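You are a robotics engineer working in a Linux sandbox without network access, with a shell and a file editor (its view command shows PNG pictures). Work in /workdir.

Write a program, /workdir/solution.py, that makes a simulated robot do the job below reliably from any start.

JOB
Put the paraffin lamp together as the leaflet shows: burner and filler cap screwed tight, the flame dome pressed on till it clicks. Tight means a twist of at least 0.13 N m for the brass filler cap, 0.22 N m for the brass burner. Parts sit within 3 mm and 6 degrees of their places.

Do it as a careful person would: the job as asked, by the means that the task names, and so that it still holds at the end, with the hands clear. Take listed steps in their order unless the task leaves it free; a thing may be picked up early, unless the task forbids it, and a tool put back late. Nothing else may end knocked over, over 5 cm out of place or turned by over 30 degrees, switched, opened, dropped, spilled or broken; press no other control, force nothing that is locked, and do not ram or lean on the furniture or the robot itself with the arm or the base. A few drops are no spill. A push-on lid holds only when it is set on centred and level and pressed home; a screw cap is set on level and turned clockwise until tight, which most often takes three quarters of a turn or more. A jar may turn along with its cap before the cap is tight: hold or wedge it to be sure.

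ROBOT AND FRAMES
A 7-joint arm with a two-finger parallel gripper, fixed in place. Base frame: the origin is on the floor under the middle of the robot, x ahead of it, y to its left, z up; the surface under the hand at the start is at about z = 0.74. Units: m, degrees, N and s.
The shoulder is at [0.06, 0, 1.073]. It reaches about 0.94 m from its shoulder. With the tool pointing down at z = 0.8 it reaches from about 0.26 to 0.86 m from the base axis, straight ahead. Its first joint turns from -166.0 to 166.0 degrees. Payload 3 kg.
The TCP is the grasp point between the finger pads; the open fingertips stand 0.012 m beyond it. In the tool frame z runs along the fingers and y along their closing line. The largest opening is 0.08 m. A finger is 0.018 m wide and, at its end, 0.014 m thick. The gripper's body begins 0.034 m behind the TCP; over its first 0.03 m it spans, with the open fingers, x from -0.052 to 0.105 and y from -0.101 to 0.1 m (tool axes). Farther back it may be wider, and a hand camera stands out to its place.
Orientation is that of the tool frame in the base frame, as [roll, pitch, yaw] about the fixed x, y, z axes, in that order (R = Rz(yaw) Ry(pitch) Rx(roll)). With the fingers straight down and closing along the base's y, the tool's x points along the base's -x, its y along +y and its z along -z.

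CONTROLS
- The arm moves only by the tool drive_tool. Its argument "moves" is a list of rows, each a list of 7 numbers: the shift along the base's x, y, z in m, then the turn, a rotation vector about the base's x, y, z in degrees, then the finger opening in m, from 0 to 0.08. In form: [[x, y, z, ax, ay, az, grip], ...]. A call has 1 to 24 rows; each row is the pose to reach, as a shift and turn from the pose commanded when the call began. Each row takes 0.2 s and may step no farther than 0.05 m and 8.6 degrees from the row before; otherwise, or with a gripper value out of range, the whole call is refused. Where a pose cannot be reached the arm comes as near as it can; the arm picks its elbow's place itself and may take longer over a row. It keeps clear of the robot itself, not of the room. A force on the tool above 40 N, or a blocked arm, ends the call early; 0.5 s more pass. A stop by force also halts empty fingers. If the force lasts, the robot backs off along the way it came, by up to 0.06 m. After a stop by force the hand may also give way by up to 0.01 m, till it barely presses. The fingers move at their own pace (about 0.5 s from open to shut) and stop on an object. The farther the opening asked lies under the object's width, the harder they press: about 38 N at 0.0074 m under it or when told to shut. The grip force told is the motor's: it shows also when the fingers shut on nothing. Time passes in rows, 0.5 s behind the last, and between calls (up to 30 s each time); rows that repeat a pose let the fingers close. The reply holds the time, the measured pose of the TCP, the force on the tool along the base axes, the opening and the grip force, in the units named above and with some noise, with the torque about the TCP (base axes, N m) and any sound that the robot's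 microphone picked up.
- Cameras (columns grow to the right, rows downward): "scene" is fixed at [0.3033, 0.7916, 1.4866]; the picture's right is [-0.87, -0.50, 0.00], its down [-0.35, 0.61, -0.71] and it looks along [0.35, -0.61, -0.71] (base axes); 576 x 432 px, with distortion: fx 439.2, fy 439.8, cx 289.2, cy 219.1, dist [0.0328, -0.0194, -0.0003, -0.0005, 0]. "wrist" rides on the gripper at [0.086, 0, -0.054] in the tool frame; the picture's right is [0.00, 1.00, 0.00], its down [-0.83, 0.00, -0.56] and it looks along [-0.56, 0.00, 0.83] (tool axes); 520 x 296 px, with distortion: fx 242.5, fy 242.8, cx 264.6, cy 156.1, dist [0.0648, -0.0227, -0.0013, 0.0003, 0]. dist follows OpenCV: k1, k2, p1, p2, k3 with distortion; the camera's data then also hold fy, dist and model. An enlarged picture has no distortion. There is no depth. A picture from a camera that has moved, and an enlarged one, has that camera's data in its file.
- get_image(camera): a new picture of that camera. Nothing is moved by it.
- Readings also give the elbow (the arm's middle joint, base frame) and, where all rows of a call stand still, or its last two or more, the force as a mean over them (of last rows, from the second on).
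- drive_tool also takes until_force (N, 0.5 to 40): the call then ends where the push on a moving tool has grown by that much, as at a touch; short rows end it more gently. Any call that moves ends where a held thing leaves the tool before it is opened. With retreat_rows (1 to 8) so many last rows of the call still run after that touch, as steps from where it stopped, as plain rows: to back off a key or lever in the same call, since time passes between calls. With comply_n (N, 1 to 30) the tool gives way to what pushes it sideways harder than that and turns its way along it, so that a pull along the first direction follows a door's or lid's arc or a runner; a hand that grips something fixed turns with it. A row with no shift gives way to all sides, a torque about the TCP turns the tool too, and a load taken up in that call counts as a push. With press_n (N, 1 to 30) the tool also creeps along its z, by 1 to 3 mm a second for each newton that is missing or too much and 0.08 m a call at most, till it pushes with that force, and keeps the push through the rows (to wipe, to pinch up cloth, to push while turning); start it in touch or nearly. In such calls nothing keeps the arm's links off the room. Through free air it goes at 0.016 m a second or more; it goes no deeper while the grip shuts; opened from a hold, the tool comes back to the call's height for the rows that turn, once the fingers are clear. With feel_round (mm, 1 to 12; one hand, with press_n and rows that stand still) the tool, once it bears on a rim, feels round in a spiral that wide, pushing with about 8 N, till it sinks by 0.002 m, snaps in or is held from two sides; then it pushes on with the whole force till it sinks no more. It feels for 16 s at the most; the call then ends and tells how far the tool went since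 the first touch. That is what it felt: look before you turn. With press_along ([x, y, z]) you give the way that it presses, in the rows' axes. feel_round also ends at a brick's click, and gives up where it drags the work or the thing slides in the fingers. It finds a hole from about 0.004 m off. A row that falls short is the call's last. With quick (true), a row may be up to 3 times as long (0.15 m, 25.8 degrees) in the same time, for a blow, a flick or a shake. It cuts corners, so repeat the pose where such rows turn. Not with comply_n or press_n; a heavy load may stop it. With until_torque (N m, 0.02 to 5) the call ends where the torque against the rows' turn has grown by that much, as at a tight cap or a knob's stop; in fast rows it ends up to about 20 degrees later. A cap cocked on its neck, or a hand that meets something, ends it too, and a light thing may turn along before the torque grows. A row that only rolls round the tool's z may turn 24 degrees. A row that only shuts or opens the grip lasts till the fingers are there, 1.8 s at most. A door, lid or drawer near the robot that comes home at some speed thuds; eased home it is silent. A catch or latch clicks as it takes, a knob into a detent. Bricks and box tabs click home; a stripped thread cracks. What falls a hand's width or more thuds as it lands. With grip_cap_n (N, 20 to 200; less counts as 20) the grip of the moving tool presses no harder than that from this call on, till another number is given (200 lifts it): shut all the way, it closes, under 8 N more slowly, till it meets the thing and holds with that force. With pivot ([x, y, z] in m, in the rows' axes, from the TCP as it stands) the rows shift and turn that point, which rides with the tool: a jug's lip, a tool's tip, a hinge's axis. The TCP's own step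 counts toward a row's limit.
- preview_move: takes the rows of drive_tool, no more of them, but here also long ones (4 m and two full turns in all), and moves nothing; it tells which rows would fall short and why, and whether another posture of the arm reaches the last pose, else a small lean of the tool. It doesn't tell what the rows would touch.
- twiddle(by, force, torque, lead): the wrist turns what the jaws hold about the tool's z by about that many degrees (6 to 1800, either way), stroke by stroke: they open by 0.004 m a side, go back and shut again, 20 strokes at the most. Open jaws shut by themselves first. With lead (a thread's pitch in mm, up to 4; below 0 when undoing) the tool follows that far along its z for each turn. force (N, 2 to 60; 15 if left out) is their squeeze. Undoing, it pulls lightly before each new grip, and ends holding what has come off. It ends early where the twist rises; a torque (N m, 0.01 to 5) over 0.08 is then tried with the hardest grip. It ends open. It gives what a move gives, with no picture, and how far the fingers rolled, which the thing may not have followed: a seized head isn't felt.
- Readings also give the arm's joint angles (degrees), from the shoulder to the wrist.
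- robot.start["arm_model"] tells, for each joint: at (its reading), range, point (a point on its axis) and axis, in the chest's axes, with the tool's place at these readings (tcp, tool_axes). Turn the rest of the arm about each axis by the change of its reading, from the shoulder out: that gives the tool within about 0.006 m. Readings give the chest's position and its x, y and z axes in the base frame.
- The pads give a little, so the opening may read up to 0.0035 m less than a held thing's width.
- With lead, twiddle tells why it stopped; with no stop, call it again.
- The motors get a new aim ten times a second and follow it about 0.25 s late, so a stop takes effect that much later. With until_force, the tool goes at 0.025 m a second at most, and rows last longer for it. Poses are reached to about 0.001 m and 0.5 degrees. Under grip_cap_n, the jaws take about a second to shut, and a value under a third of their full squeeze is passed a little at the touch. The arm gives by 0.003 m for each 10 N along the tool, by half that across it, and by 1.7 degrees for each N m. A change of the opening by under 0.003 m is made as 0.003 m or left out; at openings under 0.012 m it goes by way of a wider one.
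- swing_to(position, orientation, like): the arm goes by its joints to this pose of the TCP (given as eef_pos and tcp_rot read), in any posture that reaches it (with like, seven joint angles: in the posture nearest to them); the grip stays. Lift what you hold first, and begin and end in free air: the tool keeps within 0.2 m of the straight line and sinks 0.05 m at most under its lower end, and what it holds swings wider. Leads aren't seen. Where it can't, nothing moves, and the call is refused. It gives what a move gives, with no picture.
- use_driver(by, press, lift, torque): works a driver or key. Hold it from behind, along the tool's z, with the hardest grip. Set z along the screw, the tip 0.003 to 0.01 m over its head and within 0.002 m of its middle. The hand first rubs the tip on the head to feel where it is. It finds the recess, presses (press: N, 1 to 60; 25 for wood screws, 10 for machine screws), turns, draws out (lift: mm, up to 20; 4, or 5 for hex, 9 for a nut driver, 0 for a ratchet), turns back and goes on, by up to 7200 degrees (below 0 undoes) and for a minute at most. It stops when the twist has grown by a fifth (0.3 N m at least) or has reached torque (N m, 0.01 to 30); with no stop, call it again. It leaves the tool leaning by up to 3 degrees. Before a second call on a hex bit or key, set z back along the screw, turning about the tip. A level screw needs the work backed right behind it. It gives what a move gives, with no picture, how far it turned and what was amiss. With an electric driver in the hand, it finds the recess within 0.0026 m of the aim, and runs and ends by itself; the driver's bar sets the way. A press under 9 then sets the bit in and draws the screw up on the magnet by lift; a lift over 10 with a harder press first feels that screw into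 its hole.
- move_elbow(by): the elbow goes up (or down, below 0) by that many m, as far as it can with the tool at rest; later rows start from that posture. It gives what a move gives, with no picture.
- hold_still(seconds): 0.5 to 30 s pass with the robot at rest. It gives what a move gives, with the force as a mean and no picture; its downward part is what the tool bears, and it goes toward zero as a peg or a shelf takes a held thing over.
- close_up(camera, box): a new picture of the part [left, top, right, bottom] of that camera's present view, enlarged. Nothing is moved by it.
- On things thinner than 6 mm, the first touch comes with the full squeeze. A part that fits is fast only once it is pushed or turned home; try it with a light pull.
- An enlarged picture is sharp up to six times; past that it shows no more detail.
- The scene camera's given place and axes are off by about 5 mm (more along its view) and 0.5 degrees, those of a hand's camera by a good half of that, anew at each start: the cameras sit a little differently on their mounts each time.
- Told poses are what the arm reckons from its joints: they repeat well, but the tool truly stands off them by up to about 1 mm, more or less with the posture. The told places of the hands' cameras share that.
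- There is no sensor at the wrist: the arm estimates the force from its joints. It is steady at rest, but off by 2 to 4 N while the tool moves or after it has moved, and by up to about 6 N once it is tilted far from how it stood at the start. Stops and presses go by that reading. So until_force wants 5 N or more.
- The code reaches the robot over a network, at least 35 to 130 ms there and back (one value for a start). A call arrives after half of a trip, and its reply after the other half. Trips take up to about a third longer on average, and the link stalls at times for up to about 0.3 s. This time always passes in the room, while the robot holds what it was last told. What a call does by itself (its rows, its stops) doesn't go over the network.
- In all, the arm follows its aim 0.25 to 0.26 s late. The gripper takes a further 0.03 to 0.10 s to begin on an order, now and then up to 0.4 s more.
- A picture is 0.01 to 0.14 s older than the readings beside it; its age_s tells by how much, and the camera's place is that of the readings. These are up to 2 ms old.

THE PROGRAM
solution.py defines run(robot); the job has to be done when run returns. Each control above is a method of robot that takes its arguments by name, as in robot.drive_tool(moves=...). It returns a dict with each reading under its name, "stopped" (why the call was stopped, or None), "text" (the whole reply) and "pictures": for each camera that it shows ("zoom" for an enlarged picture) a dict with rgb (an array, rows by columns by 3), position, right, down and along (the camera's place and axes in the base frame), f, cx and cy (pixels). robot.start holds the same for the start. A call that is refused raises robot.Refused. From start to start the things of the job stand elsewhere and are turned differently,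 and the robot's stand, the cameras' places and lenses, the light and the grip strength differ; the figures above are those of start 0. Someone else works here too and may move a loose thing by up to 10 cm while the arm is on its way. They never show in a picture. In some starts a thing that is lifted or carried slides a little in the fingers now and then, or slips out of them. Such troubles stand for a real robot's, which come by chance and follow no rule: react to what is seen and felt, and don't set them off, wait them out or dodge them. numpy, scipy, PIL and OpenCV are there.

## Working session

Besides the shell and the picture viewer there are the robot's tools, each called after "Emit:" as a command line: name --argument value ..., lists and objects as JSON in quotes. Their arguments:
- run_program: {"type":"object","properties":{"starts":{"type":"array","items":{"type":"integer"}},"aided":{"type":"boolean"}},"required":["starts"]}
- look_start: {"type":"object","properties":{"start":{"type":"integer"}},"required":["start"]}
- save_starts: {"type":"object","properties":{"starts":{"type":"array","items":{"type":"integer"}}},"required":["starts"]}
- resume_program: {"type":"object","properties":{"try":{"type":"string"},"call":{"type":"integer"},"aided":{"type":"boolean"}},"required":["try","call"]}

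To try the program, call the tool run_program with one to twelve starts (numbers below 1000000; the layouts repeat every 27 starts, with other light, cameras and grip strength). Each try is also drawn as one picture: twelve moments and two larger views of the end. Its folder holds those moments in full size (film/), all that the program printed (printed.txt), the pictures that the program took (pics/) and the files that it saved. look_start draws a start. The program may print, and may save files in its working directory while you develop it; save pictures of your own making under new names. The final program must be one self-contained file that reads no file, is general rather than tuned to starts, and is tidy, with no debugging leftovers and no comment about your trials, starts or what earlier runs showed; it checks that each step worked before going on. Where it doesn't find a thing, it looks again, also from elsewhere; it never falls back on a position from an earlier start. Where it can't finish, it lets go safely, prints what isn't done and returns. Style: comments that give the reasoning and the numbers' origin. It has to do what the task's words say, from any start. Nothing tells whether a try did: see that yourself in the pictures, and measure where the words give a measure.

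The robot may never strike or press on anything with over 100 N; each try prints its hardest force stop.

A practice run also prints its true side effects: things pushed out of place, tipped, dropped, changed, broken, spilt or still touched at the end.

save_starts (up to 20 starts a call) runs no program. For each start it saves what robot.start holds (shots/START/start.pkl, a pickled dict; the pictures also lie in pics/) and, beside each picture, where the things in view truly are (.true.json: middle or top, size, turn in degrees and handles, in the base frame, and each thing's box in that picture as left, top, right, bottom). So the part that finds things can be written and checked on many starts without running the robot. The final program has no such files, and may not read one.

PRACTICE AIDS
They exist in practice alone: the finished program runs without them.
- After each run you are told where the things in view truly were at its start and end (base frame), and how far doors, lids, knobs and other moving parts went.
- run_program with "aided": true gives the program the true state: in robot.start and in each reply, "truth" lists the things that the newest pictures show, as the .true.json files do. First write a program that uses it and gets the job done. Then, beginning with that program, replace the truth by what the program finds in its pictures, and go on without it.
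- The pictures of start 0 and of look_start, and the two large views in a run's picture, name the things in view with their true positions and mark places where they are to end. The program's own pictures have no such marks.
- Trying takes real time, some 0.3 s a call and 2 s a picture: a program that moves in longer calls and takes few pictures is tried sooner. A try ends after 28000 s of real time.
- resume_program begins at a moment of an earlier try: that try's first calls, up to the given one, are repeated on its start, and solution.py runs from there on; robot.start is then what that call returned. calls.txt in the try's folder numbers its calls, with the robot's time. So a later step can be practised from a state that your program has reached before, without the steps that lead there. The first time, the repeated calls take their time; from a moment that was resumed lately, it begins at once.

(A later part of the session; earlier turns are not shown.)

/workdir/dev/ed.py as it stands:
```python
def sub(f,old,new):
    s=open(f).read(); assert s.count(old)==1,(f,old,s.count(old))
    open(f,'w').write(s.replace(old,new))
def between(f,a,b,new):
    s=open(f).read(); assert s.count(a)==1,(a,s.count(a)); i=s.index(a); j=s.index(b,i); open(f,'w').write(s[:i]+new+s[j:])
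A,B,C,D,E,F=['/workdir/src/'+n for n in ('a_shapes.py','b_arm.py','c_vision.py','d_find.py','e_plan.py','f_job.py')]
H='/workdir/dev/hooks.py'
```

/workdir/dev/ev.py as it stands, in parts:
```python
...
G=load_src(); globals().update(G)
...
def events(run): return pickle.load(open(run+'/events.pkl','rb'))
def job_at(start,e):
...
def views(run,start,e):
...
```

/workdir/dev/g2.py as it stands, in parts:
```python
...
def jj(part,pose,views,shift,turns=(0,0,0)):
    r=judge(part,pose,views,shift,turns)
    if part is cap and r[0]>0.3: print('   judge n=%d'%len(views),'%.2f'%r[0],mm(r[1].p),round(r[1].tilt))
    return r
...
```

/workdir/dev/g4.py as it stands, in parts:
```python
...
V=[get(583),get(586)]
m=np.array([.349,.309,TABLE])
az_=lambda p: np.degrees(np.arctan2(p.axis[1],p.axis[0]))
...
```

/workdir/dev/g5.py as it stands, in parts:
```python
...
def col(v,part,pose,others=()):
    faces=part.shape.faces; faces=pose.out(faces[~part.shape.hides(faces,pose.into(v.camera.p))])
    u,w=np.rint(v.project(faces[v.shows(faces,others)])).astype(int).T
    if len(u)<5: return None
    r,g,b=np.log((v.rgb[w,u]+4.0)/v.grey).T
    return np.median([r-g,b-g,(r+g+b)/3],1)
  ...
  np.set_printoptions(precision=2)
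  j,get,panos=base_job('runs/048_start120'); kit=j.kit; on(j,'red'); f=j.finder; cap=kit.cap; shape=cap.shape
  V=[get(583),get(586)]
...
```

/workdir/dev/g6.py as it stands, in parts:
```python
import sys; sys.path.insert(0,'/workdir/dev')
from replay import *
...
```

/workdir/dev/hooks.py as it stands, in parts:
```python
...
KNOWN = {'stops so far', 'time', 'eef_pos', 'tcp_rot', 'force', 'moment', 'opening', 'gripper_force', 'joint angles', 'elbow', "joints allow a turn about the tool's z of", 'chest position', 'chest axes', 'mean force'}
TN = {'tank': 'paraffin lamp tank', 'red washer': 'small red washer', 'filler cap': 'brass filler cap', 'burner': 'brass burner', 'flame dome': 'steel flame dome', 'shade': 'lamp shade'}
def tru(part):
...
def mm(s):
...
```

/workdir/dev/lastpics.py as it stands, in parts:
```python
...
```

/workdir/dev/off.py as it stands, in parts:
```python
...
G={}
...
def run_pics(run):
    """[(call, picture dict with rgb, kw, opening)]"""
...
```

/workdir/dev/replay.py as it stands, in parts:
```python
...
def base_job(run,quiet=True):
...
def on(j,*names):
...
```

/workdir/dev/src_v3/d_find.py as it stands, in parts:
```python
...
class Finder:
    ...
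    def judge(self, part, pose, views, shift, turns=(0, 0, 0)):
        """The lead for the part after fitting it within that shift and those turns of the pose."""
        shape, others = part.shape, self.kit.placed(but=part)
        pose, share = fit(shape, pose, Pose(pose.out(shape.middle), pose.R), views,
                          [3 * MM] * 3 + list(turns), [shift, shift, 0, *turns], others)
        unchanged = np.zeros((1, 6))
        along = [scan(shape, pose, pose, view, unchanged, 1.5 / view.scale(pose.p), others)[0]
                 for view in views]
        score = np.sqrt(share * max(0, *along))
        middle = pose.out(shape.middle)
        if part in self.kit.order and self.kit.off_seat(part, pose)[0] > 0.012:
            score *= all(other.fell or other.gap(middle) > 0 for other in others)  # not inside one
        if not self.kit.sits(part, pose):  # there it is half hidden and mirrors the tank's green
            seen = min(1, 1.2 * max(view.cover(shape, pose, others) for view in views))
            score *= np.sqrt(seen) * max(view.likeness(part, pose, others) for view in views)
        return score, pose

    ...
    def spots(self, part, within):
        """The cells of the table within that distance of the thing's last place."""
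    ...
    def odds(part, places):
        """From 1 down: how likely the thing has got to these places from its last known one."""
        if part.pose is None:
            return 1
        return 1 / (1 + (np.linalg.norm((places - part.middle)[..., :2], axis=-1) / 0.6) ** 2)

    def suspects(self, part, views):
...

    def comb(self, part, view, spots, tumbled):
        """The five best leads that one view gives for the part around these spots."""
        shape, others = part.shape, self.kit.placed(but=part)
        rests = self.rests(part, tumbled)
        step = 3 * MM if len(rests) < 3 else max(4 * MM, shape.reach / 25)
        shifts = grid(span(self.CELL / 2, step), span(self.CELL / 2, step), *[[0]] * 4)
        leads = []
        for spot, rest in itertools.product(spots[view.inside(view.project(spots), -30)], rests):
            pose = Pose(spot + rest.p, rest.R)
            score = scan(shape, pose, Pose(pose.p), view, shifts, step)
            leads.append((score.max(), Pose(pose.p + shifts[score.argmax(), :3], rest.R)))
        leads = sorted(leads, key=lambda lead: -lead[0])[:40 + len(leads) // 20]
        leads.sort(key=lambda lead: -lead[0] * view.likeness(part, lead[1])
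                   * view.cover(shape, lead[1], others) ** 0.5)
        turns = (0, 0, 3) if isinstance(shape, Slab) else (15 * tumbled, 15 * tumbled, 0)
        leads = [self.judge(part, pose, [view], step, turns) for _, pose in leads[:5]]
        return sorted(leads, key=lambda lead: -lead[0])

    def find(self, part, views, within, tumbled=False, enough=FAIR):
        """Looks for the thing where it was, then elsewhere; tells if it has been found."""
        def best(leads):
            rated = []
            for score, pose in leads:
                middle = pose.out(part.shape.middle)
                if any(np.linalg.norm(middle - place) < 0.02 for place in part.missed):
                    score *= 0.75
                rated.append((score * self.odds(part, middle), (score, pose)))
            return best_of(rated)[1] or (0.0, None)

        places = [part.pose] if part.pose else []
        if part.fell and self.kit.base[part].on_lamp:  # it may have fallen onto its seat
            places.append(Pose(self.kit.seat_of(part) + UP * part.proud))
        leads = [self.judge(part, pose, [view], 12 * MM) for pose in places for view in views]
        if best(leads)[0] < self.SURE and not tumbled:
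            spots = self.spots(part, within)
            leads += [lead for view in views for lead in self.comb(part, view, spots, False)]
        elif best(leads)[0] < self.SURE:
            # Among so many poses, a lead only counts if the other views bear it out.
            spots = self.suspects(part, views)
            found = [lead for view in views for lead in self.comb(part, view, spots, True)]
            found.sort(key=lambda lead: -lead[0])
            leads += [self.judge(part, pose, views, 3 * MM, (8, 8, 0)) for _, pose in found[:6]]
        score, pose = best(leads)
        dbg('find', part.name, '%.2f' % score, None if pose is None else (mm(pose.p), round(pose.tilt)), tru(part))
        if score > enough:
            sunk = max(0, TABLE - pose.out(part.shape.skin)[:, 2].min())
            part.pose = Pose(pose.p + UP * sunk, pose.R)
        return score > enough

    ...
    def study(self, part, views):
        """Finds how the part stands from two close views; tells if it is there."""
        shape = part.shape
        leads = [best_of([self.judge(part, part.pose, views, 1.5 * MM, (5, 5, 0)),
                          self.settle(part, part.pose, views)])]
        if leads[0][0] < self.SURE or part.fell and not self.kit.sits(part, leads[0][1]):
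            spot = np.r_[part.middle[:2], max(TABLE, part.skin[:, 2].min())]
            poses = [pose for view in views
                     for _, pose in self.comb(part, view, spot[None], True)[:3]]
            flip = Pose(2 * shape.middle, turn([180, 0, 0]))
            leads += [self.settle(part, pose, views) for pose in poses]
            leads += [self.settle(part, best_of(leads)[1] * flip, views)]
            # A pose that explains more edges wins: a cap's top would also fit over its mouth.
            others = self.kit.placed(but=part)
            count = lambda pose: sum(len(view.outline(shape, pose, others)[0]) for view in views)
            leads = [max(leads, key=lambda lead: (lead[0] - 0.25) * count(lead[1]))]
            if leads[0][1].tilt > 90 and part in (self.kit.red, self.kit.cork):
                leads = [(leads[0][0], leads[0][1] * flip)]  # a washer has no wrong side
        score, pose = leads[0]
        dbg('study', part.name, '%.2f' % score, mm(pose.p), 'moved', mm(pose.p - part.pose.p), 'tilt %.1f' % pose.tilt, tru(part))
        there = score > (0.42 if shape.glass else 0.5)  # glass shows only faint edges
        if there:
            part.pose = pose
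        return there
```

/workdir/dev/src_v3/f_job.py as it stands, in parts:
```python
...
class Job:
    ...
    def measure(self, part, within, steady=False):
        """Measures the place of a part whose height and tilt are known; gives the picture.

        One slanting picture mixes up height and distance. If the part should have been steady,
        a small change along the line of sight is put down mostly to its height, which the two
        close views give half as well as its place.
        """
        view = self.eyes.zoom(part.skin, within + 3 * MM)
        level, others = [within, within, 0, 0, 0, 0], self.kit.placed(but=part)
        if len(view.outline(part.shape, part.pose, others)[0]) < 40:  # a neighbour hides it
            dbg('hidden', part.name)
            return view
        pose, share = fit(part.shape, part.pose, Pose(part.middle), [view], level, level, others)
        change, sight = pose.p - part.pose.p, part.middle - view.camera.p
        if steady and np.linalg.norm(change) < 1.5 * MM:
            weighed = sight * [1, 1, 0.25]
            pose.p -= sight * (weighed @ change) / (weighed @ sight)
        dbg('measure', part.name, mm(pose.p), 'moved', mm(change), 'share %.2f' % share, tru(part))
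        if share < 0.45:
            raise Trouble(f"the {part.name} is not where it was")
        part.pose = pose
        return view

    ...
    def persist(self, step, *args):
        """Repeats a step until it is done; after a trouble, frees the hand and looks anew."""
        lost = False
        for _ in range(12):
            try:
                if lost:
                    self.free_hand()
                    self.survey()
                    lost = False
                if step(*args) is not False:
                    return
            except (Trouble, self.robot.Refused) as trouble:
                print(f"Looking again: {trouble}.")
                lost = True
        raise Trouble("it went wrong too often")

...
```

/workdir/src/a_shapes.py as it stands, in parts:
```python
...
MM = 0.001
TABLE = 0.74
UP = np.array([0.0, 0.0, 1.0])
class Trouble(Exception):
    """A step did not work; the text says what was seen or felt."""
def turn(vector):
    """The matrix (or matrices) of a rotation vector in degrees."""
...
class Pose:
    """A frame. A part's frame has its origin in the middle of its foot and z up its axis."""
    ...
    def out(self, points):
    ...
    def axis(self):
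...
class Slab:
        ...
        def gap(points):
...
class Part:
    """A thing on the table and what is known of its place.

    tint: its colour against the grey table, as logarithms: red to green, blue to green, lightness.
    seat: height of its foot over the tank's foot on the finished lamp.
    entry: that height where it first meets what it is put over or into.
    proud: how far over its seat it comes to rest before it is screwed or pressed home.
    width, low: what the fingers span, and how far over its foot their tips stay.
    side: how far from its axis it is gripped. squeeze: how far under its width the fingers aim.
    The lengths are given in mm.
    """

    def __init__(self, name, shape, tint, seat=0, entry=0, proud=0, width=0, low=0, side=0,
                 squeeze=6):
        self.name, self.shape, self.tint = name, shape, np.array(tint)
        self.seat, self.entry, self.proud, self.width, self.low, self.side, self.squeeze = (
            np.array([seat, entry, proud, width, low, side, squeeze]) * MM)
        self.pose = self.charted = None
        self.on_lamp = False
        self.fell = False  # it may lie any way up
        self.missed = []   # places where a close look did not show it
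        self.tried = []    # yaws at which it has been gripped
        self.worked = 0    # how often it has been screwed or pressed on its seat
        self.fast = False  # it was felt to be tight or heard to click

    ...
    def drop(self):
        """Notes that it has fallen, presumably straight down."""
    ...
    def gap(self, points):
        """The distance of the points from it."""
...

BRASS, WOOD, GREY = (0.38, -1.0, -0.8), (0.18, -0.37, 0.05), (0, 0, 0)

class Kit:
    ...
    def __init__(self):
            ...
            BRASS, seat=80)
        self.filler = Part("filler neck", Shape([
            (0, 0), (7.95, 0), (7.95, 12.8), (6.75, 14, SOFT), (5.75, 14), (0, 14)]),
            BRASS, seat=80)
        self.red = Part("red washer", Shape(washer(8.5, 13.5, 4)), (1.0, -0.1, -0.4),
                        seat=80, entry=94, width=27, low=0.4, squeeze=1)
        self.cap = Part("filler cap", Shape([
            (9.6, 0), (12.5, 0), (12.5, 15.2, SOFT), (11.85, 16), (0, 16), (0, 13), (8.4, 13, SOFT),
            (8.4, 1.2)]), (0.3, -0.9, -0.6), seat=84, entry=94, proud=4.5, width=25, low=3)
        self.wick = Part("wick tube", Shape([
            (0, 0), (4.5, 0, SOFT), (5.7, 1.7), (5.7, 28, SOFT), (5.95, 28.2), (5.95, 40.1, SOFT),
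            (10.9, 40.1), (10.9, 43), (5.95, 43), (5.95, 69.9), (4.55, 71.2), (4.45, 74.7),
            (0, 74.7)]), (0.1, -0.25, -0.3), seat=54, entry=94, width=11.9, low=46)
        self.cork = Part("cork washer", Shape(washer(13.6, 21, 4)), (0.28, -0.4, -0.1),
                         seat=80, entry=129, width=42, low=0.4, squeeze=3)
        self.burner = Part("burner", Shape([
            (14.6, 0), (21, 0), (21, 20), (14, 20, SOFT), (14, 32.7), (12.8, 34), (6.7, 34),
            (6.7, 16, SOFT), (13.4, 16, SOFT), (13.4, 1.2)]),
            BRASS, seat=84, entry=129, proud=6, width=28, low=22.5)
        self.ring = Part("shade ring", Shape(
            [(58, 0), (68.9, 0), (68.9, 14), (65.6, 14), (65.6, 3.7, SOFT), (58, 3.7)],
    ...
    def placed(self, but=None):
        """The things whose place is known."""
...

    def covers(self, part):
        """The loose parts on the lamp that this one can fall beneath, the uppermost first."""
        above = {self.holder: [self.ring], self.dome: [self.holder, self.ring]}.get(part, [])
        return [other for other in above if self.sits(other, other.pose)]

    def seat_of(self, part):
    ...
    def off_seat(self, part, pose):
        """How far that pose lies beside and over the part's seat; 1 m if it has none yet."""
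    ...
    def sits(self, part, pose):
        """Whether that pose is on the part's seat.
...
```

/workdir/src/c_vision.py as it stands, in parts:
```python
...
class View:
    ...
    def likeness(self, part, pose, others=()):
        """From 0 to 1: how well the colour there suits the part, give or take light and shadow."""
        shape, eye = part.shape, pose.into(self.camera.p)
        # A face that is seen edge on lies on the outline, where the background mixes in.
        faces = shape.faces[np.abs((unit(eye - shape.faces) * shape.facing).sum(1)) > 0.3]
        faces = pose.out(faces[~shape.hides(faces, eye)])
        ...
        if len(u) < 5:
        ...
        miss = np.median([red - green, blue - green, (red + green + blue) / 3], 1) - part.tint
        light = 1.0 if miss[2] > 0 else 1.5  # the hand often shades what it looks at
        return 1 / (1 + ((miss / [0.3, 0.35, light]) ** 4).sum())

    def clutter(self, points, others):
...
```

```bash
cd /workdir; python - <<'E'
import pickle,numpy as np
np.set_printoptions(precision=2,suppress=True,linewidth=200)
R=pickle.load(open('/tmp/tints2.pkl','rb'))
for k in sorted(R):
    a=np.array(R[k])[:,3:]
    print('%-15s %-6s'%k,*[np.nanpercentile(a[:,i],[0,5,50,95,100]) for i in range(3)], np.isnan(a).any(1).sum())
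E
sed -i 's/^    faces=part.shape.faces; faces=pose.out(faces\[~part.shape.hides(faces,pose.into(v.camera.p))\])/    s=part.shape; eye=pose.into(v.camera.p); faces=s.faces[np.abs((unit(eye - s.faces) * s.facing).sum(1)) > 0.3]; faces=pose.out(faces[~s.hides(faces,eye)])/' dev/g5.py; python dev/g5.py 2>&1 | sed 's/array//g' | grep "cap\|burner\|holder\|wick\|^\["; ls runs | grep "^03[0-4]" | tr '\n' ' '
```

```text
burner          table  [0.26 0.31 0.37 0.68 0.71] [-1.18 -1.17 -1.09 -0.99 -0.97] [-1.88 -1.72 -1.04 -0.58 -0.49] 0
chimney holder  table  [0.3  0.32 0.42 0.63 0.63] [-1.15 -1.13 -1.08 -1.02 -0.81] [-1.95 -1.66 -1.34 -0.8  -0.66] 0
chimney holder  tilted [0.01 0.12 0.34 0.54 0.62] [-1.13 -1.11 -0.99 -0.7  -0.51] [-1.86 -1.76 -1.23 -0.26  0.4 ] 0
cork washer     table  [0.22 0.23 0.29 0.32 0.33] [-0.44 -0.43 -0.41 -0.38 -0.35] [-0.65 -0.44 -0.2   0.06  0.16] 0
filler cap      table  [0.23 0.29 0.32 0.43 0.55] [-1.16 -1.15 -1.07 -0.97 -0.97] [-1.53 -1.45 -0.84 -0.52 -0.31] 0
flame dome      table  [-0.03 -0.    0.06  0.15  0.2 ] [-0.11 -0.07 -0.04  0.01  0.03] [-0.96 -0.74 -0.26  0.02  0.18] 0
flame dome      tilted [-0.23 -0.15  0.01  0.06  0.06] [-0.17 -0.1  -0.03  0.02  0.03] [-1.63 -1.   -0.59 -0.18 -0.05] 0
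glass chimney   table  [-0.1  -0.08 -0.03 -0.02 -0.02] [-0.01  0.    0.01  0.03  0.04] [-0.42 -0.38 -0.21  0.02  0.04] 0
glass chimney   tilted [-0.04 -0.04 -0.04 -0.03 -0.03] [0.   0.   0.01 0.01 0.01] [-0.35 -0.34 -0.28 -0.26 -0.26] 0
red washer      table  [0.88 0.94 1.07 1.13 1.18] [-0.17 -0.15 -0.13 -0.08 -0.08] [-1.14 -1.03 -0.63 -0.26 -0.18] 0
red washer      tilted [0.89 0.91 1.01 1.13 1.18] [-0.21 -0.16 -0.11 -0.08 -0.07] [-1.25 -0.88 -0.47 -0.34 -0.17] 0
shade           table  [-0.11 -0.07 -0.03 -0.    0.  ] [-0.03 -0.02  0.01  0.05  0.07] [0.2  0.23 0.44 0.58 0.72] 0
shade           tilted [-0.02 -0.01  0.    0.03  0.03] [-0.04 -0.04 -0.03  0.    0.01] [-0.06 -0.04  0.12  0.46  0.48] 0
shade ring      table  [0.02 0.06 0.09 0.12 0.17] [-0.11 -0.1  -0.07 -0.01 -0.  ] [-2.72 -2.32 -1.88 -1.51 -1.41] 0
shade ring      tilted [0.06 0.06 0.09 0.12 0.12] [-0.11 -0.1  -0.05 -0.02 -0.02] [-2.36 -2.3  -1.82 -1.5  -1.46] 0
wick tube       table  [-0.03 -0.01  0.05  0.12  0.13] [-0.28 -0.12 -0.08 -0.04 -0.  ] [-0.93 -0.83 -0.4   0.01  0.06] 0
[([ 0.34, -0.99, -1.18]), ([ 0.33, -0.91, -1.17]), ([ 0.32, -0.94, -1.1 ])] [146. 130. 113.]
120 filler cap [ 0.3 -0.9 -0.6] [([ 0.3 , -0.98, -0.48]), ([ 0.29, -0.97, -0.44])]
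120 wick tube [ 0.1  -0.25 -0.3 ] [([ 0.17, -0.23, -0.85]), ([ 0.03, -0.07, -0.21]), ([ 0.12, -0.25, -0.7 ])]
120 burner [ 0.38 -1.   -0.8 ] [([ 0.38, -1.08, -1.57]), ([ 0.34, -1.08, -1.08])]
120 chimney holder [ 0.38 -1.   -0.8 ] [([ 0.58, -0.99, -1.67]), ([ 0.5 , -0.98, -1.53])]
113 filler cap [ 0.3 -0.9 -0.6] [([ 0.24, -0.92, -0.18]), ([ 0.26, -0.88, -0.27])]
113 wick tube [ 0.1  -0.25 -0.3 ] [([ 0.01, -0.04,  0.04]), ([ 0.07, -0.08, -0.32])]
113 burner [ 0.38 -1.   -0.8 ] [([ 0.33, -1.07, -0.88]), ([ 0.32, -1.03, -0.83]), ([ 0.32, -1.06, -0.85])]
113 chimney holder [ 0.38 -1.   -0.8 ] [([ 0.42, -0.98, -1.25]), ([ 0.38, -0.95, -1.14])]
112 filler cap [ 0.3 -0.9 -0.6] [([ 0.33, -1.04, -0.74]), ([ 0.33, -1.03, -0.72])]
112 wick tube [ 0.1  -0.25 -0.3 ] [([ 0.15, -0.22, -1.04]), ([ 0.03, -0.06, -0.16]), ([ 0.09, -0.12, -0.53])]
112 burner [ 0.38 -1.   -0.8 ] [([ 0.44, -1.17, -1.38]), ([ 0.36, -1.13, -1.28])]
112 chimney holder [ 0.38 -1.   -0.8 ] [([ 0.41, -1.07, -1.29]), ([ 0.36, -1.07, -1.07]), ([ 0.35, -1.05, -1.1 ])]
114 filler cap [ 0.3 -0.9 -0.6] [([ 0.26, -0.95, -0.14]), ([ 0.28, -0.99, -0.21]), ([ 0.28, -1.01, -0.28])]
114 wick tube [ 0.1  -0.25 -0.3 ] [([ 0.3 , -0.95, -0.47]), ([ 0.03, -0.11, -0.03]), ([ 0.02, -0.04,  0.08])]
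114 burner [ 0.38 -1.   -0.8 ] [([ 0.41, -1.12, -0.85]), ([ 0.62, -1.22, -1.3 ])]
114 chimney holder [ 0.38 -1.   -0.8 ] [([ 0.38, -1.09, -0.85]), ([ 0.38, -0.99, -0.96])]
123 filler cap [ 0.3 -0.9 -0.6] [([ 0.32, -1.07, -0.81]), ([ 0.31, -1.03, -0.7 ]), ([ 0.31, -1.04, -0.61])]
123 wick tube [ 0.1  -0.25 -0.3 ] [([ 0.24, -0.41, -0.67]), ([ 0.07, -0.09, -0.61])]
123 burner [ 0.38 -1.   -0.8 ] [([ 0.62, -1.13, -1.82]), ([ 0.42, -1.21, -1.51])]
123 chimney holder [ 0.38 -1.   -0.8 ] [([ 0.54, -1.2 , -1.59]), ([ 0.44, -1.05, -1.45]), ([ 0.36, -1.02, -1.3 ])]
031_start10 031_start13 031_start14 031_start8 032_start15 032_start17 032_start19 033_start15 033_start16 033_start18 034_start10 034_start11 034_start13 034_start9 
```

```bash
cd /workdir; cat > dev/p10.py <<'E'
import sys; sys.path.insert(0,'/workdir/dev')
from ed import *
sub(A,'''    tint: its colour against the grey table, as logarithms: red to green, blue to green, lightness.
''','''    tint: its colour against the grey table, as logarithms: red to green, blue to green, lightness.
        A part of two colours has several, since the mix depends on the side from which it is seen.
''')
sub(A,"self.name, self.shape, self.tint = name, shape, np.array(tint)","self.name, self.shape, self.tint = name, shape, np.atleast_2d(tint)")
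sub(A,"BRASS, WOOD, GREY = (0.38, -1.0, -0.8), (0.18, -0.37, 0.05), (0, 0, 0)","BRASS, WOOD, GREY = (0.42, -1.03, -0.9), (0.18, -0.37, 0.05), (0, 0, 0)")
sub(A,"(0.3, -0.9, -0.6), seat=84","(0.34, -1.0, -0.7), seat=84")
sub(A,"""            (0, 74.7)]), (0.1, -0.25, -0.3), seat=54, entry=94, width=11.9, low=46)""",
"""            (0, 74.7)]), np.linspace(GREY, BRASS, 4), seat=54, entry=94, width=11.9, low=46)""")
sub(C,'''        light = 1.0 if miss[2] > 0 else 1.5  # the hand often shades what it looks at
        return 1 / (1 + ((miss / [0.3, 0.35, light]) ** 4).sum())
''','''        miss[miss[:, 2] < 0, 2] /= 1.5  # the hand often shades what it looks at
        return 1 / (1 + ((miss / [0.3, 0.35, 1]) ** 4).sum(1).min())
''')
sub(A,'''        self.missed = []   # places where a close look did not show it
''','''        self.missed = []   # places where a close look did not show it
        self.sought = None  # the place from which the search for it set out
''')

# impossible poses
sub(A,'''    def covers(self, part):
''','''    def has_room(self, part, pose):
        """Whether the part could stand so: neither sunk in the table nor inside another thing."""
        if part not in self.order or self.off_seat(part, pose)[0] < 0.012:
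            return True
        # Heights from afar are a few millimetres off; the board's rails are no higher than that.
        points = pose.out(part.shape.dense[::7]) + UP * MM
        return points[:, 2].min() > TABLE - 8 * MM and all(
            other.fell or other is self.board or np.mean(other.gap(points) == 0) < 0.45
            for other in self.placed(but=part))

    def covers(self, part):
''')
sub(D,'''        score = np.sqrt(share * max(0, *along))
        middle = pose.out(shape.middle)
        if part in self.kit.order and self.kit.off_seat(part, pose)[0] > 0.012:
            score *= all(other.fell or other.gap(middle) > 0 for other in others)  # not inside one
''','''        score = np.sqrt(share * max(0, *along)) * self.kit.has_room(part, pose)
''')

# the search
sub(D,'''        """From 1 down: how likely the thing has got to these places from its last known one."""
        if part.pose is None:
            return 1
        return 1 / (1 + (np.linalg.norm((places - part.middle)[..., :2], axis=-1) / 0.6) ** 2)
''','''        """From 1 down: how likely the thing has got to these places from its last known one."""
        if part.sought is None:
            return 1
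        return 1 / (1 + (np.linalg.norm((places - part.sought)[..., :2], axis=-1) / 0.6) ** 2)
''')
sub(D,'''                if any(np.linalg.norm(middle - place) < 0.02 for place in part.missed):
                    score *= 0.75
''','''                score *= 0.75 ** sum(np.linalg.norm(middle - place) < 0.02 for place in part.missed)
''')
between(D,'''        places = [part.pose] if part.pose else []
''','''        if best(leads)[0] < self.SURE and not tumbled:''','''        leads = [self.judge(part, part.pose, [view], 12 * MM) for view in views if part.pose]
        if part.pose and part.sought is None:  # leads that prove false are not to draw it away
            part.sought = part.middle
''')
sub(D,'''            leads += [self.judge(part, pose, views, 3 * MM, (8, 8, 0)) for _, pose in found[:6]]
''','''            leads += [self.judge(part, pose, views, 3 * MM, (8, 8, 0)) for _, pose in found[:6]]
            if self.kit.base[part].on_lamp:  # it may also have fallen onto its seat
                seat = Pose(self.kit.seat_of(part) + UP * part.proud)
                leads.append(self.judge(part, seat, views, 3 * MM))
''')
sub(D,'''            sunk = max(0, TABLE - pose.out(part.shape.skin)[:, 2].min())
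            part.pose = Pose(pose.p + UP * sunk, pose.R)
''','''            sunk = TABLE - pose.out(part.shape.skin)[:, 2].min()
            # Only the board is sure to lie on the table itself; its face is 4 mm over it.
            sunk = sunk + 4 * MM if part is self.kit.board else max(0, sunk)
            part.pose = Pose(pose.p + UP * sunk, pose.R)
''')
sub(D,'''        if there:
            part.pose = pose
''','''        if there:
            part.pose, part.sought = pose, None
''')
sub(F,'''        if share < 0.45:
            raise Trouble(f"the {part.name} is not where it was")
''','''        # Half of the black ring's edges are black on black, and those of glass are faint.
        if share < (0.33 if part in (self.kit.ring, self.kit.chimney) else 0.45):
            raise Trouble(f"the {part.name} is not where it was")
''')
sub(F,"        for _ in range(12):\n            try:","        for _ in range(20):\n            try:")
E
python dev/p10.py && python dev/g6.py && cat > dev/g8.py <<'E'
import sys,time; sys.path.insert(0,'/workdir/dev')
from replay import *
j,get,panos=base_job('runs/048_start120'); kit=j.kit; on(j,'red'); f=j.finder
cap=kit.cap
judge=f.judge
def jj(part,pose,views,shift,turns=(0,0,0)):
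    r=judge(part,pose,views,shift,turns)
    if part is cap and len(views)>1 and r[0]>.2: print('   judge n=%d'%len(views),'%.2f'%r[0],mm(r[1].p),round(r[1].tilt),round(np.degrees(np.arctan2(r[1].axis[1],r[1].axis[0]))))
    return r
f.judge=jj
home=cap.pose
for k in (10,13,16,28,31):
    cap.pose=home if k<28 else Pose([.345,.31,.74]); cap.sought=None; cap.drop(); t=time.time()
    f.find(cap,[get(panos[i]) for i in range(k,k+3)],0.2,True); print('%.0f s'%(time.time()-t))
for a,b in ((470,473),(513,516),(686,690)):
    for p in (Pose(kit.seat_of(cap)+UP*cap.proud),Pose(kit.neck.pose.p+UP*.016,turn([180,0,0]))):
        cap.pose=p; f.study(cap,[get(a),get(b)])
R=turn([0,88,0]); cap.pose=Pose(np.r_[.347,.308,TABLE+.0125]-R@cap.shape.middle,R); f.study(cap,[get(583),get(586)])
cap.pose=Pose([.80,-.22,.74]); 
E
python dev/g8.py
```

```text
[ 413.4 -499.   747.3] [ 443.9 -493.9  740. ] 0.001253760855709607
   judge 0.31 [ 445.9 -494.8  739.5] 8 0.001795096992920464
   judge 0.32 [ 446.6 -492.3  744.6] 2 0.0
   judge 0.79 [ 436.9 -489.6  754. ] 0 0.0
   judge 0.79 [ 436.9 -489.6  754. ] 0 0.0
   judge 0.31 [ 444.2 -490.1  747. ] 13 0.0
   judge 0.78 [ 436.9 -489.6  754. ] 0 0.0
   judge 0.78 [ 436.9 -489.6  754. ] 0 0.0
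   judge 0.79 [ 436.9 -489.6  754. ] 0 0.0
   judge 0.80 [ 436.8 -489.6  758. ] 180 0.0
study cork washer 0.79 [ 436.9 -489.6  754. ] moved [-7.   4.3 14. ] tilt 0.3 
120 [527.8  57.5 745.2]
112 [562.9 -95.8 745.3]
114 [644.3 -88.2 743.2]
123 [445.5 -89.3 745.1]
suspects [(array([ 840., -300.]), np.float64(4.8)), (array([ 780., -300.]), np.float64(1.2)), (array([ 840., -360.]), np.float64(1.1)), (array([ 900., -300.]), np.float64(0.3))]
   judge n=3 0.81 [ 830.1 -314.6  757.8] 178 -172
   judge n=3 0.69 [ 832.4 -316.   755.3] 108 145
   judge n=3 0.63 [ 829.2 -314.4  743.5] 4 123
   judge n=3 0.69 [ 829.1 -314.4  743.6] 4 119
   judge n=3 0.60 [ 833.1 -316.3  752.1] 84 -28
   judge n=3 0.25 [550.2 253.1 823.3] 22 -132
   judge n=3 0.55 [575.3 205.1 829.7] 0 -167
find filler cap 0.81 (array([ 830.1, -314.6,  757.8]), 178) 
5 s
suspects [(array([ 840., -300.]), np.float64(4.8)), (array([ 780., -300.]), np.float64(1.1)), (array([ 840., -360.]), np.float64(1.1)), (array([ 900., -300.]), np.float64(0.3))]
   judge n=3 0.78 [ 831.1 -315.   756.7] 179 -175
   judge n=3 0.70 [ 834.1 -316.8  753.6] 103 145
   judge n=3 0.72 [ 833.8 -316.5  754. ] 104 145
   judge n=3 0.78 [ 831.3 -315.1  756.6] 179 -170
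   judge n=3 0.47 [ 830.1 -314.4  742.5] 3 127
   judge n=3 0.44 [ 830.2 -314.8  742.5] 4 121
   judge n=3 0.58 [577.  205.4 827.6] 0 143
find filler cap 0.78 (array([ 831.1, -315. ,  756.7]), 179) 
4 s
suspects [(array([ 840., -300.]), np.float64(4.8)), (array([ 780., -300.]), np.float64(1.2)), (array([ 840., -360.]), np.float64(1.1)), (array([ 900., -300.]), np.float64(0.2))]
   judge n=3 0.81 [ 830.3 -314.8  757.6] 179 -179
   judge n=3 0.72 [ 830.2 -315.7  746.8] 47 144
   judge n=3 0.73 [ 830.4 -315.7  746.5] 46 149
   judge n=3 0.51 [548.3 248.1 835.5] 179 48
   judge n=3 0.51 [548.3 248.1 835.5] 179 48
   judge n=3 0.57 [ 828.1 -314.1  743.8] 7 17
   judge n=3 0.63 [575.2 205.  829.5] 0 74
find filler cap 0.81 (array([ 830.3, -314.8,  757.6]), 179) 
5 s
suspects [(array([360., 300.]), np.float64(3.3)), (array([360., 360.]), np.float64(0.8)), (array([300., 300.]), np.float64(0.4)), (array([120., 780.]), np.float64(0.3))]
   judge n=3 0.55 [352.  314.8 745.2] 16 -81
   judge n=3 0.60 [548.4 249.9 836.4] 172 -108
   judge n=3 0.60 [548.4 249.9 836.4] 172 -108
   judge n=3 0.60 [548.4 249.9 836.4] 172 -108
   judge n=3 0.26 [549.5 250.8 830.1] 109 71
   judge n=3 0.63 [549.3 252.9 824.7] 23 -113
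   judge n=3 0.60 [575.9 204.7 828.4] 0 89
find filler cap 0.58 (array([351.9, 311.1, 740.6]), 0) 
4 s
suspects [(array([360., 300.]), np.float64(3.2)), (array([360., 360.]), np.float64(0.8)), (array([300., 300.]), np.float64(0.4)), (array([420., 300.]), np.float64(0.2))]
   judge n=3 0.53 [351.4 312.5 742.5] 4 -100
   judge n=3 0.58 [548.5 249.9 836.5] 172 -110
   judge n=3 0.58 [548.5 249.9 836.5] 172 -110
   judge n=3 0.63 [550.6 251.6 825.7] 24 -138
   judge n=3 0.63 [550.6 251.6 825.7] 24 -138
   judge n=3 0.61 [575.1 204.5 829.4] 0 102
find filler cap 0.56 (array([354.2, 311.7, 739.6]), 0) 
4 s
   judge n=2 0.32 [576.8 209.  827.7] 6 -28
study filler cap 0.32 [576.8 209.  827.7] moved [-2.6  0.9 -0.8] tilt 5.7 
   judge n=2 0.38 [550.7 239.1 843.3] 95 108
study filler cap 0.38 [550.7 239.1 843.3] moved [  2.3 -12.1   7.2] tilt 94.9 
study filler cap 0.00 [544.  250.6 818.5] moved [-35.3  42.4 -10. ] tilt 76.0 
study filler cap 0.00 [548.5 250.9 832.4] moved [ 0.1 -0.4 -3.6] tilt 179.3 
study filler cap 0.00 [579.3 206.6 807.9] moved [  0.   -1.6 -20.6] tilt 14.5 
study filler cap 0.00 [526.2 258.  803.5] moved [-22.2   6.8 -32.5] tilt 72.5 
   judge n=2 0.28 [339.  308.9 752.2] 94 -6
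   judge n=2 0.55 [345.7 309.6 743.3] 19 122
   judge n=2 0.50 [344.4 311.1 740.6] 11 100
   judge n=2 0.46 [346.8 310.2 742.9] 32 -179
   judge n=2 0.46 [342.  311.5 743.9] 20 -101
   judge n=2 0.48 [344.4 314.1 736.5] 19 -136
   judge n=2 0.44 [345.3 312.3 740.4] 20 -136
   judge n=2 0.43 [340.  312.8 760.4] 162 -52
study filler cap 0.43 [340.  312.8 760.4] moved [1.  4.8 8.2] tilt 162.1 
```

```bash
cd /workdir; sed -i 's/^m=np.array(\[.349,.309,TABLE\])/m=np.array([.347,.308,TABLE])/' dev/g4.py; python dev/g4.py | sed 's/np.float64//g' | awk 'NR<=21 || (NR>34 && NR<44)'
```

```text
[(90.0)] 0.01484082207965583
0 0.00 [352.1 317.4 737. ] tilt 89 az 2 [(0.95), (0.12)] 207
30 0.40 [346.  313.8 751.3] tilt 103 az 39 [(0.94), (1.0)] 289
60 0.54 [341.5 309.3 752.9] tilt 90 az 52 [(0.94), (0.98)] 288
90 0.00 [342.8 304.3 742.3] tilt 87 az 90 [(0.53), (0.47)] 207
120 0.00 [340.7 314.8 743.6] tilt 92 az 124 [(0.72), (0.99)] 208
150 0.00 [354.4 320.1 728.4] tilt 101 az 144 [(0.9), (0.02)] 207
180 0.00 [349.  317.  736.5] tilt 90 az 164 [(0.58), (0.99)] 223
210 0.00 [346.  310.2 742.5] tilt 91 az -137 [(0.72), (0.97)] 170
240 0.68 [341.4 309.  752.5] tilt 90 az -127 [(0.99), (0.99)] 170
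270 0.00 [353.1 319.7 728.8] tilt 79 az -108 [(0.94), (0.32)] 170
300 0.45 [341.5 312.2 746.1] tilt 85 az -60 [(0.97), (0.97)] 147
330 0.00 [352.1 320.5 728.1] tilt 87 az -27 [(0.88), (0.95)] 228
((0.482), (0.99), 30, 180, '-> 0.49', 31, 179)
((0.451), (0.97), 0, 0, '-> 0.56', 11, 101)
((0.429), (0.98), 30, -120, '-> 0.47', 24, -166)
((0.419), (0.95), 30, 120, '-> 0.56', 18, 120)
((0.389), (0.99), 30, -60, '-> 0.45', 23, -137)
((0.385), (0.97), 30, 60, '-> 0.54', 19, 124)
((0.38), (0.96), 180, 0, '-> 0.44', 167, -7)
((0.348), (0.97), 90, -120, '-> 0.80', 90, -127)
((0.493), (0.99), 30, -120, '-> 0.45', 24, -98)
((0.438), (0.97), 30, -60, '-> 0.61', 24, -91)
((0.426), (0.98), 0, 0, '-> 0.45', 15, -135)
((0.404), (0.97), 30, 120, '-> 0.38', 16, 148)
((0.38), (0.96), 90, 150, '-> 0.04', 90, 129)
((0.37), (0.99), 30, 180, '-> 0.50', 15, -146)
((0.349), (0.85), 90, -120, '-> 0.81', 89, -128)
((0.348), (1.0), 30, 0, '-> 0.47', 23, -46)
((0.329), (0.02), 90, 120, '-> 0.01', 88, 113)
```

```bash
cd /workdir; python - <<'E'
import sys; sys.path.insert(0,'/workdir/dev')
from ed import *
sub(D,'''    def comb(self, part, view, spots, tumbled):
        """The five best leads that one view gives for the part around these spots."""
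''','''    def comb(self, part, view, spots, tumbled, count=5):
        """So many of the best leads that one view gives for the part around these spots."""
''')
sub(D,"for _, pose in leads[:5]]","for _, pose in leads[:count]]")
sub(D,"self.comb(part, view, spot[None], True)[:3]]","self.comb(part, view, spot[None], True, 16)[:3]]")
E
cat > dev/t_study2.py <<'E'
"""re-studies the recorded close looks at fallen parts; compares with the truth"""
import sys,time; sys.path.insert(0,'/workdir/dev')
from ev import *
G['dbg']=lambda *a:None
TN={'filler cap':'brass filler cap','burner':'brass burner','flame dome':'steel flame dome','red washer':'small red washer','shade':'lamp shade'}
for run in sys.argv[1:]:
    try: start,E=events(run); run_pics(run)
    except Exception: continue
    for n,e in enumerate(E):
        if e['kind']!='study': continue
        j=job_at(start,e); part=j.by[e['args'][0]]; k=j.kit.all.index(part)
        if not part.fell: continue
        a=e['after'][k]; was=not np.allclose(a[0],e['parts'][k][0][0]); a=Pose(*a)
        inside=max([np.mean(o.gap(a.out(part.shape.dense[::7])+UP*MM)==0) for o in j.kit.placed(part) if not o.fell and o is not j.kit.board])
        if j.kit.sits(part,a) and was: continue
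        get=views(run,start,e); t=time.time(); out=[]; settle=j.finder.settle
        G['dbg']=lambda *x: out.append(x[2])
        ok=j.finder.study(part,[get(i) for i in e['args'][1][1]])
        T=(e.get('truth') or {}).get(TN.get(part.name,part.name))
        d=np.linalg.norm(part.middle-a.out(part.shape.middle))*1000; ang=np.degrees(np.arccos(np.clip(part.pose.axis@a.axis,-1,1)))
        print(run[5:],n,part.name,'was',was,'now',ok,out[0],'z %.0f tilt %.0f'%(part.middle[2]*1000,part.pose.tilt),'diff %.1f mm %.0f deg'%(d,ang),'inside %.2f'%inside,'true err %.1f'%(np.linalg.norm(part.middle-T['centre'])*1000) if T else '','%.0fs'%(time.time()-t),'' if ok==was and d<2 and ang<8 else '<<<<',flush=True)
E
python dev/g8.py | tail -10; (python dev/t_study2.py $(ls -d runs/04[0-5]*) > /tmp/s2a.txt 2>&1 &  python dev/t_study2.py $(ls -d runs/04[67]* runs/03[5-9]*) > /tmp/s2b.txt 2>&1 & sleep 420; cat /tmp/s2a.txt /tmp/s2b.txt)
```

```text
study filler cap 0.00 [548.4 251.  831.8] moved [-0.  -0.2 -4.2] tilt 178.2 
   judge n=2 0.28 [339.  308.9 752.2] 94 -6
   judge n=2 0.71 [346.4 315.4 752.4] 90 -127
   judge n=2 0.55 [345.7 309.6 743.3] 19 122
   judge n=2 0.50 [344.4 311.1 740.6] 11 100
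   judge n=2 0.70 [346.3 315.3 752.4] 90 -127
   judge n=2 0.72 [346.3 315.3 752.4] 90 -128
   judge n=2 0.46 [342.  311.5 743.9] 20 -101
   judge n=2 0.49 [337.1 303.  751.8] 92 53
study filler cap 0.72 [346.3 315.3 752.4] moved [7.3 7.3 0.2] tilt 90.3 
040_start66 0 red washer was True now True 0.81 z 744 tilt 13 diff 0.2 mm 2 deg inside 0.01 true err 1.1 7s 
040_start66 6 red washer was True now True 0.97 z 742 tilt 0 diff 0.0 mm 0 deg inside 0.00 true err 0.5 8s 
045_start111 50 red washer was True now True 0.91 z 742 tilt 0 diff 0.0 mm 0 deg inside 0.00 true err 0.7 7s 
037_start19 47 red washer was True now True 0.95 z 832 tilt 28 diff 0.0 mm 0 deg inside 0.03 true err 1.1 6s 
037_start19 48 red washer was True now True 0.91 z 832 tilt 29 diff 0.0 mm 0 deg inside 0.03 true err 1.1 7s 
037_start19 65 red washer was True now True 0.95 z 832 tilt 24 diff 0.0 mm 0 deg inside 0.04 true err 1.4 7s 
037_start19 66 red washer was True now True 0.90 z 832 tilt 24 diff 0.0 mm 0 deg inside 0.05 true err 1.2 7s 
037_start19 69 red washer was True now True 0.96 z 742 tilt 0 diff 0.0 mm 0 deg inside 0.00 true err 0.4 7s 
037_start19 141 burner was True now True 0.87 z 757 tilt 0 diff 0.0 mm 0 deg inside 0.00 true err 1.0 10s 
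039_start32 68 filler cap was False now False 0.00 z 838 tilt 0 diff 0.0 mm 0 deg inside 0.05 true err 351.4 5s 
039_start32 82 filler cap was True now True 0.87 z 748 tilt 1 diff 0.0 mm 0 deg inside 0.00 true err 1.4 5s 
039_start32 127 burner was True now True 0.88 z 756 tilt 1 diff 0.0 mm 0 deg inside 0.00 true err 1.8 10s 
039_start32 153 shade ring was True now True 0.81 z 745 tilt 0 diff 0.0 mm 0 deg inside 0.00 true err 2.3 7s 
039_start34 28 red washer was True now True 0.97 z 746 tilt 0 diff 0.0 mm 0 deg inside 0.00 true err 0.7 8s 
039_start39 28 red washer was True now True 0.88 z 753 tilt 65 diff 0.0 mm 0 deg inside 0.01 true err 0.9 7s 
039_start39 46 red washer was True now True 0.97 z 742 tilt 0 diff 0.0 mm 0 deg inside 0.00 true err 1.2 7s 
039_start66 45 red washer was True now True 0.79 z 744 tilt 14 diff 0.0 mm 0 deg inside 0.01 true err 1.0 7s 
039_start66 60 red washer was True now True 0.82 z 744 tilt 14 diff 0.0 mm 0 deg inside 0.01 true err 1.1 8s 
039_start66 75 red washer was True now True 0.93 z 744 tilt 13 diff 0.0 mm 0 deg inside 0.04 true err 1.4 8s 
039_start66 90 red washer was True now True 0.86 z 744 tilt 13 diff 0.0 mm 0 deg inside 0.03 true err 1.2 7s 
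039_start66 105 red washer was True now True 0.97 z 744 tilt 13 diff 0.0 mm 0 deg inside 0.03 true err 1.2 8s 
039_start66 120 red washer was True now True 0.97 z 744 tilt 13 diff 0.0 mm 0 deg inside 0.04 true err 1.2 7s 
039_start66 135 red washer was True now True 0.83 z 744 tilt 14 diff 0.0 mm 0 deg inside 0.01 true err 1.0 7s 
039_start66 150 red washer was True now True 0.85 z 744 tilt 13 diff 0.0 mm 0 deg inside 0.03 true err 1.6 8s 
039_start66 165 red washer was True now True 0.90 z 743 tilt 13 diff 0.0 mm 0 deg inside 0.05 true err 1.6 7s 
039_start66 180 red washer was True now True 0.95 z 744 tilt 13 diff 0.0 mm 0 deg inside 0.01 true err 0.9 7s 
039_start66 195 red washer was True now True 0.97 z 744 tilt 13 diff 0.0 mm 0 deg inside 0.03 true err 1.4 6s 
046_start1 45 red washer was True now True 0.94 z 822 tilt 0 diff 0.0 mm 0 deg inside 0.00 true err 0.7 7s 
046_start1 83 wick tube was True now True 0.77 z 857 tilt 0 diff 0.0 mm 0 deg inside 0.00 true err 0.6 10s 
046_start1 118 burner was True now True 0.83 z 837 tilt 0 diff 0.0 mm 0 deg inside 0.00 true err 1.1 9s 
046_start1 153 chimney holder was True now True 0.84 z 848 tilt 119 diff 0.0 mm 0 deg inside 0.03 true err 1.0 8s 
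046_start1 162 chimney holder was True now True 0.82 z 849 tilt 119 diff 0.0 mm 0 deg inside 0.03 true err 1.0 8s 
046_start1 171 chimney holder was True now True 0.83 z 848 tilt 119 diff 0.0 mm 0 deg inside 0.03 true err 1.1 8s 
046_start1 180 chimney holder was True now True 0.82 z 848 tilt 119 diff 0.0 mm 0 deg inside 0.03 true err 1.2 8s 
046_start1 189 chimney holder was True now True 0.82 z 849 tilt 119 diff 0.0 mm 0 deg inside 0.03 true err 1.3 8s 
046_start10 53 filler cap was True now True 0.82 z 828 tilt 0 diff 0.0 mm 0 deg inside 0.00 true err 1.5 5s 
046_start10 81 wick tube was True now True 0.76 z 856 tilt 0 diff 0.0 mm 0 deg inside 0.04 true err 1.2 10s 
046_start10 117 burner was True now True 0.89 z 838 tilt 6 diff 0.0 mm 0 deg inside 0.00 true err 1.0 9s 
046_start10 120 burner was True now True 0.88 z 756 tilt 0 diff 0.0 mm 0 deg inside 0.00 true err 1.4 7s 
046_start10 170 flame dome was True now True 0.82 z 835 tilt 90 diff 0.0 mm 0 deg inside 0.04 true err 1.0 5s 
046_start10 178 flame dome was True now True 0.80 z 835 tilt 91 diff 0.0 mm 0 deg inside 0.05 true err 1.1 6s 
046_start10 186 flame dome was True now True 0.80 z 835 tilt 90 diff 0.0 mm 0 deg inside 0.04 true err 1.0 5s 
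046_start10 194 flame dome was True now True 0.78 z 836 tilt 90 diff 0.0 mm 0 deg inside 0.05 true err 0.7 5s 
046_start10 202 flame dome was True now True 0.83 z 835 tilt 90 diff 0.0 mm 0 deg inside 0.05 true err 1.1 6s 
046_start13 45 red washer was True now True 0.81 z 828 tilt 29 diff 0.0 mm 0 deg inside 0.01 true err 1.1 5s 
046_start13 48 red washer was True now True 0.78 z 742 tilt 1 diff 0.0 mm 0 deg inside 0.00 true err 0.9 5s 
046_start13 85 wick tube was True now True 0.79 z 857 tilt 0 diff 0.0 mm 0 deg inside 0.00 true err 0.6 7s 
046_start13 111 cork washer was True now True 0.76 z 821 tilt 0 diff 0.0 mm 0 deg inside 0.31 true err 0.7 5s 
046_start13 156 chimney holder was True now True 0.73 z 855 tilt 2 diff 0.0 mm 0 deg inside 0.13 true err 1.0 6s 
046_start13 177 flame dome was False now True 0.53 z 792 tilt 88 diff 63.2 mm 112 deg inside 0.00 true err 77.5 6s <<<<
046_start13 185 flame dome was False now False 0.41 z 869 tilt 45 diff 0.0 mm 0 deg inside 0.02 true err 14.0 6s 
046_start13 194 flame dome was False now False 0.36 z 870 tilt 0 diff 0.0 mm 0 deg inside 0.07 true err 51.8 7s 
046_start13 203 flame dome was False now False 0.48 z 871 tilt 0 diff 0.0 mm 0 deg inside 0.07 true err 52.5 6s 
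046_start13 211 flame dome was False now False 0.30 z 843 tilt 94 diff 0.0 mm 0 deg inside 0.32 true err 99.2 6s 
046_start3 53 filler cap was True now True 0.83 z 828 tilt 0 diff 0.0 mm 0 deg inside 0.00 true err 0.4 4s 
046_start3 90 cork washer was True now True 0.84 z 821 tilt 1 diff 0.0 mm 0 deg inside 0.23 true err 0.6 5s 
046_start3 127 shade ring was True now True 0.81 z 786 tilt 37 diff 0.0 mm 0 deg inside 0.00 true err 1.3 5s 
046_start3 130 shade ring was True now True 0.82 z 746 tilt 0 diff 0.0 mm 0 deg inside 0.00 true err 1.5 5s 
```

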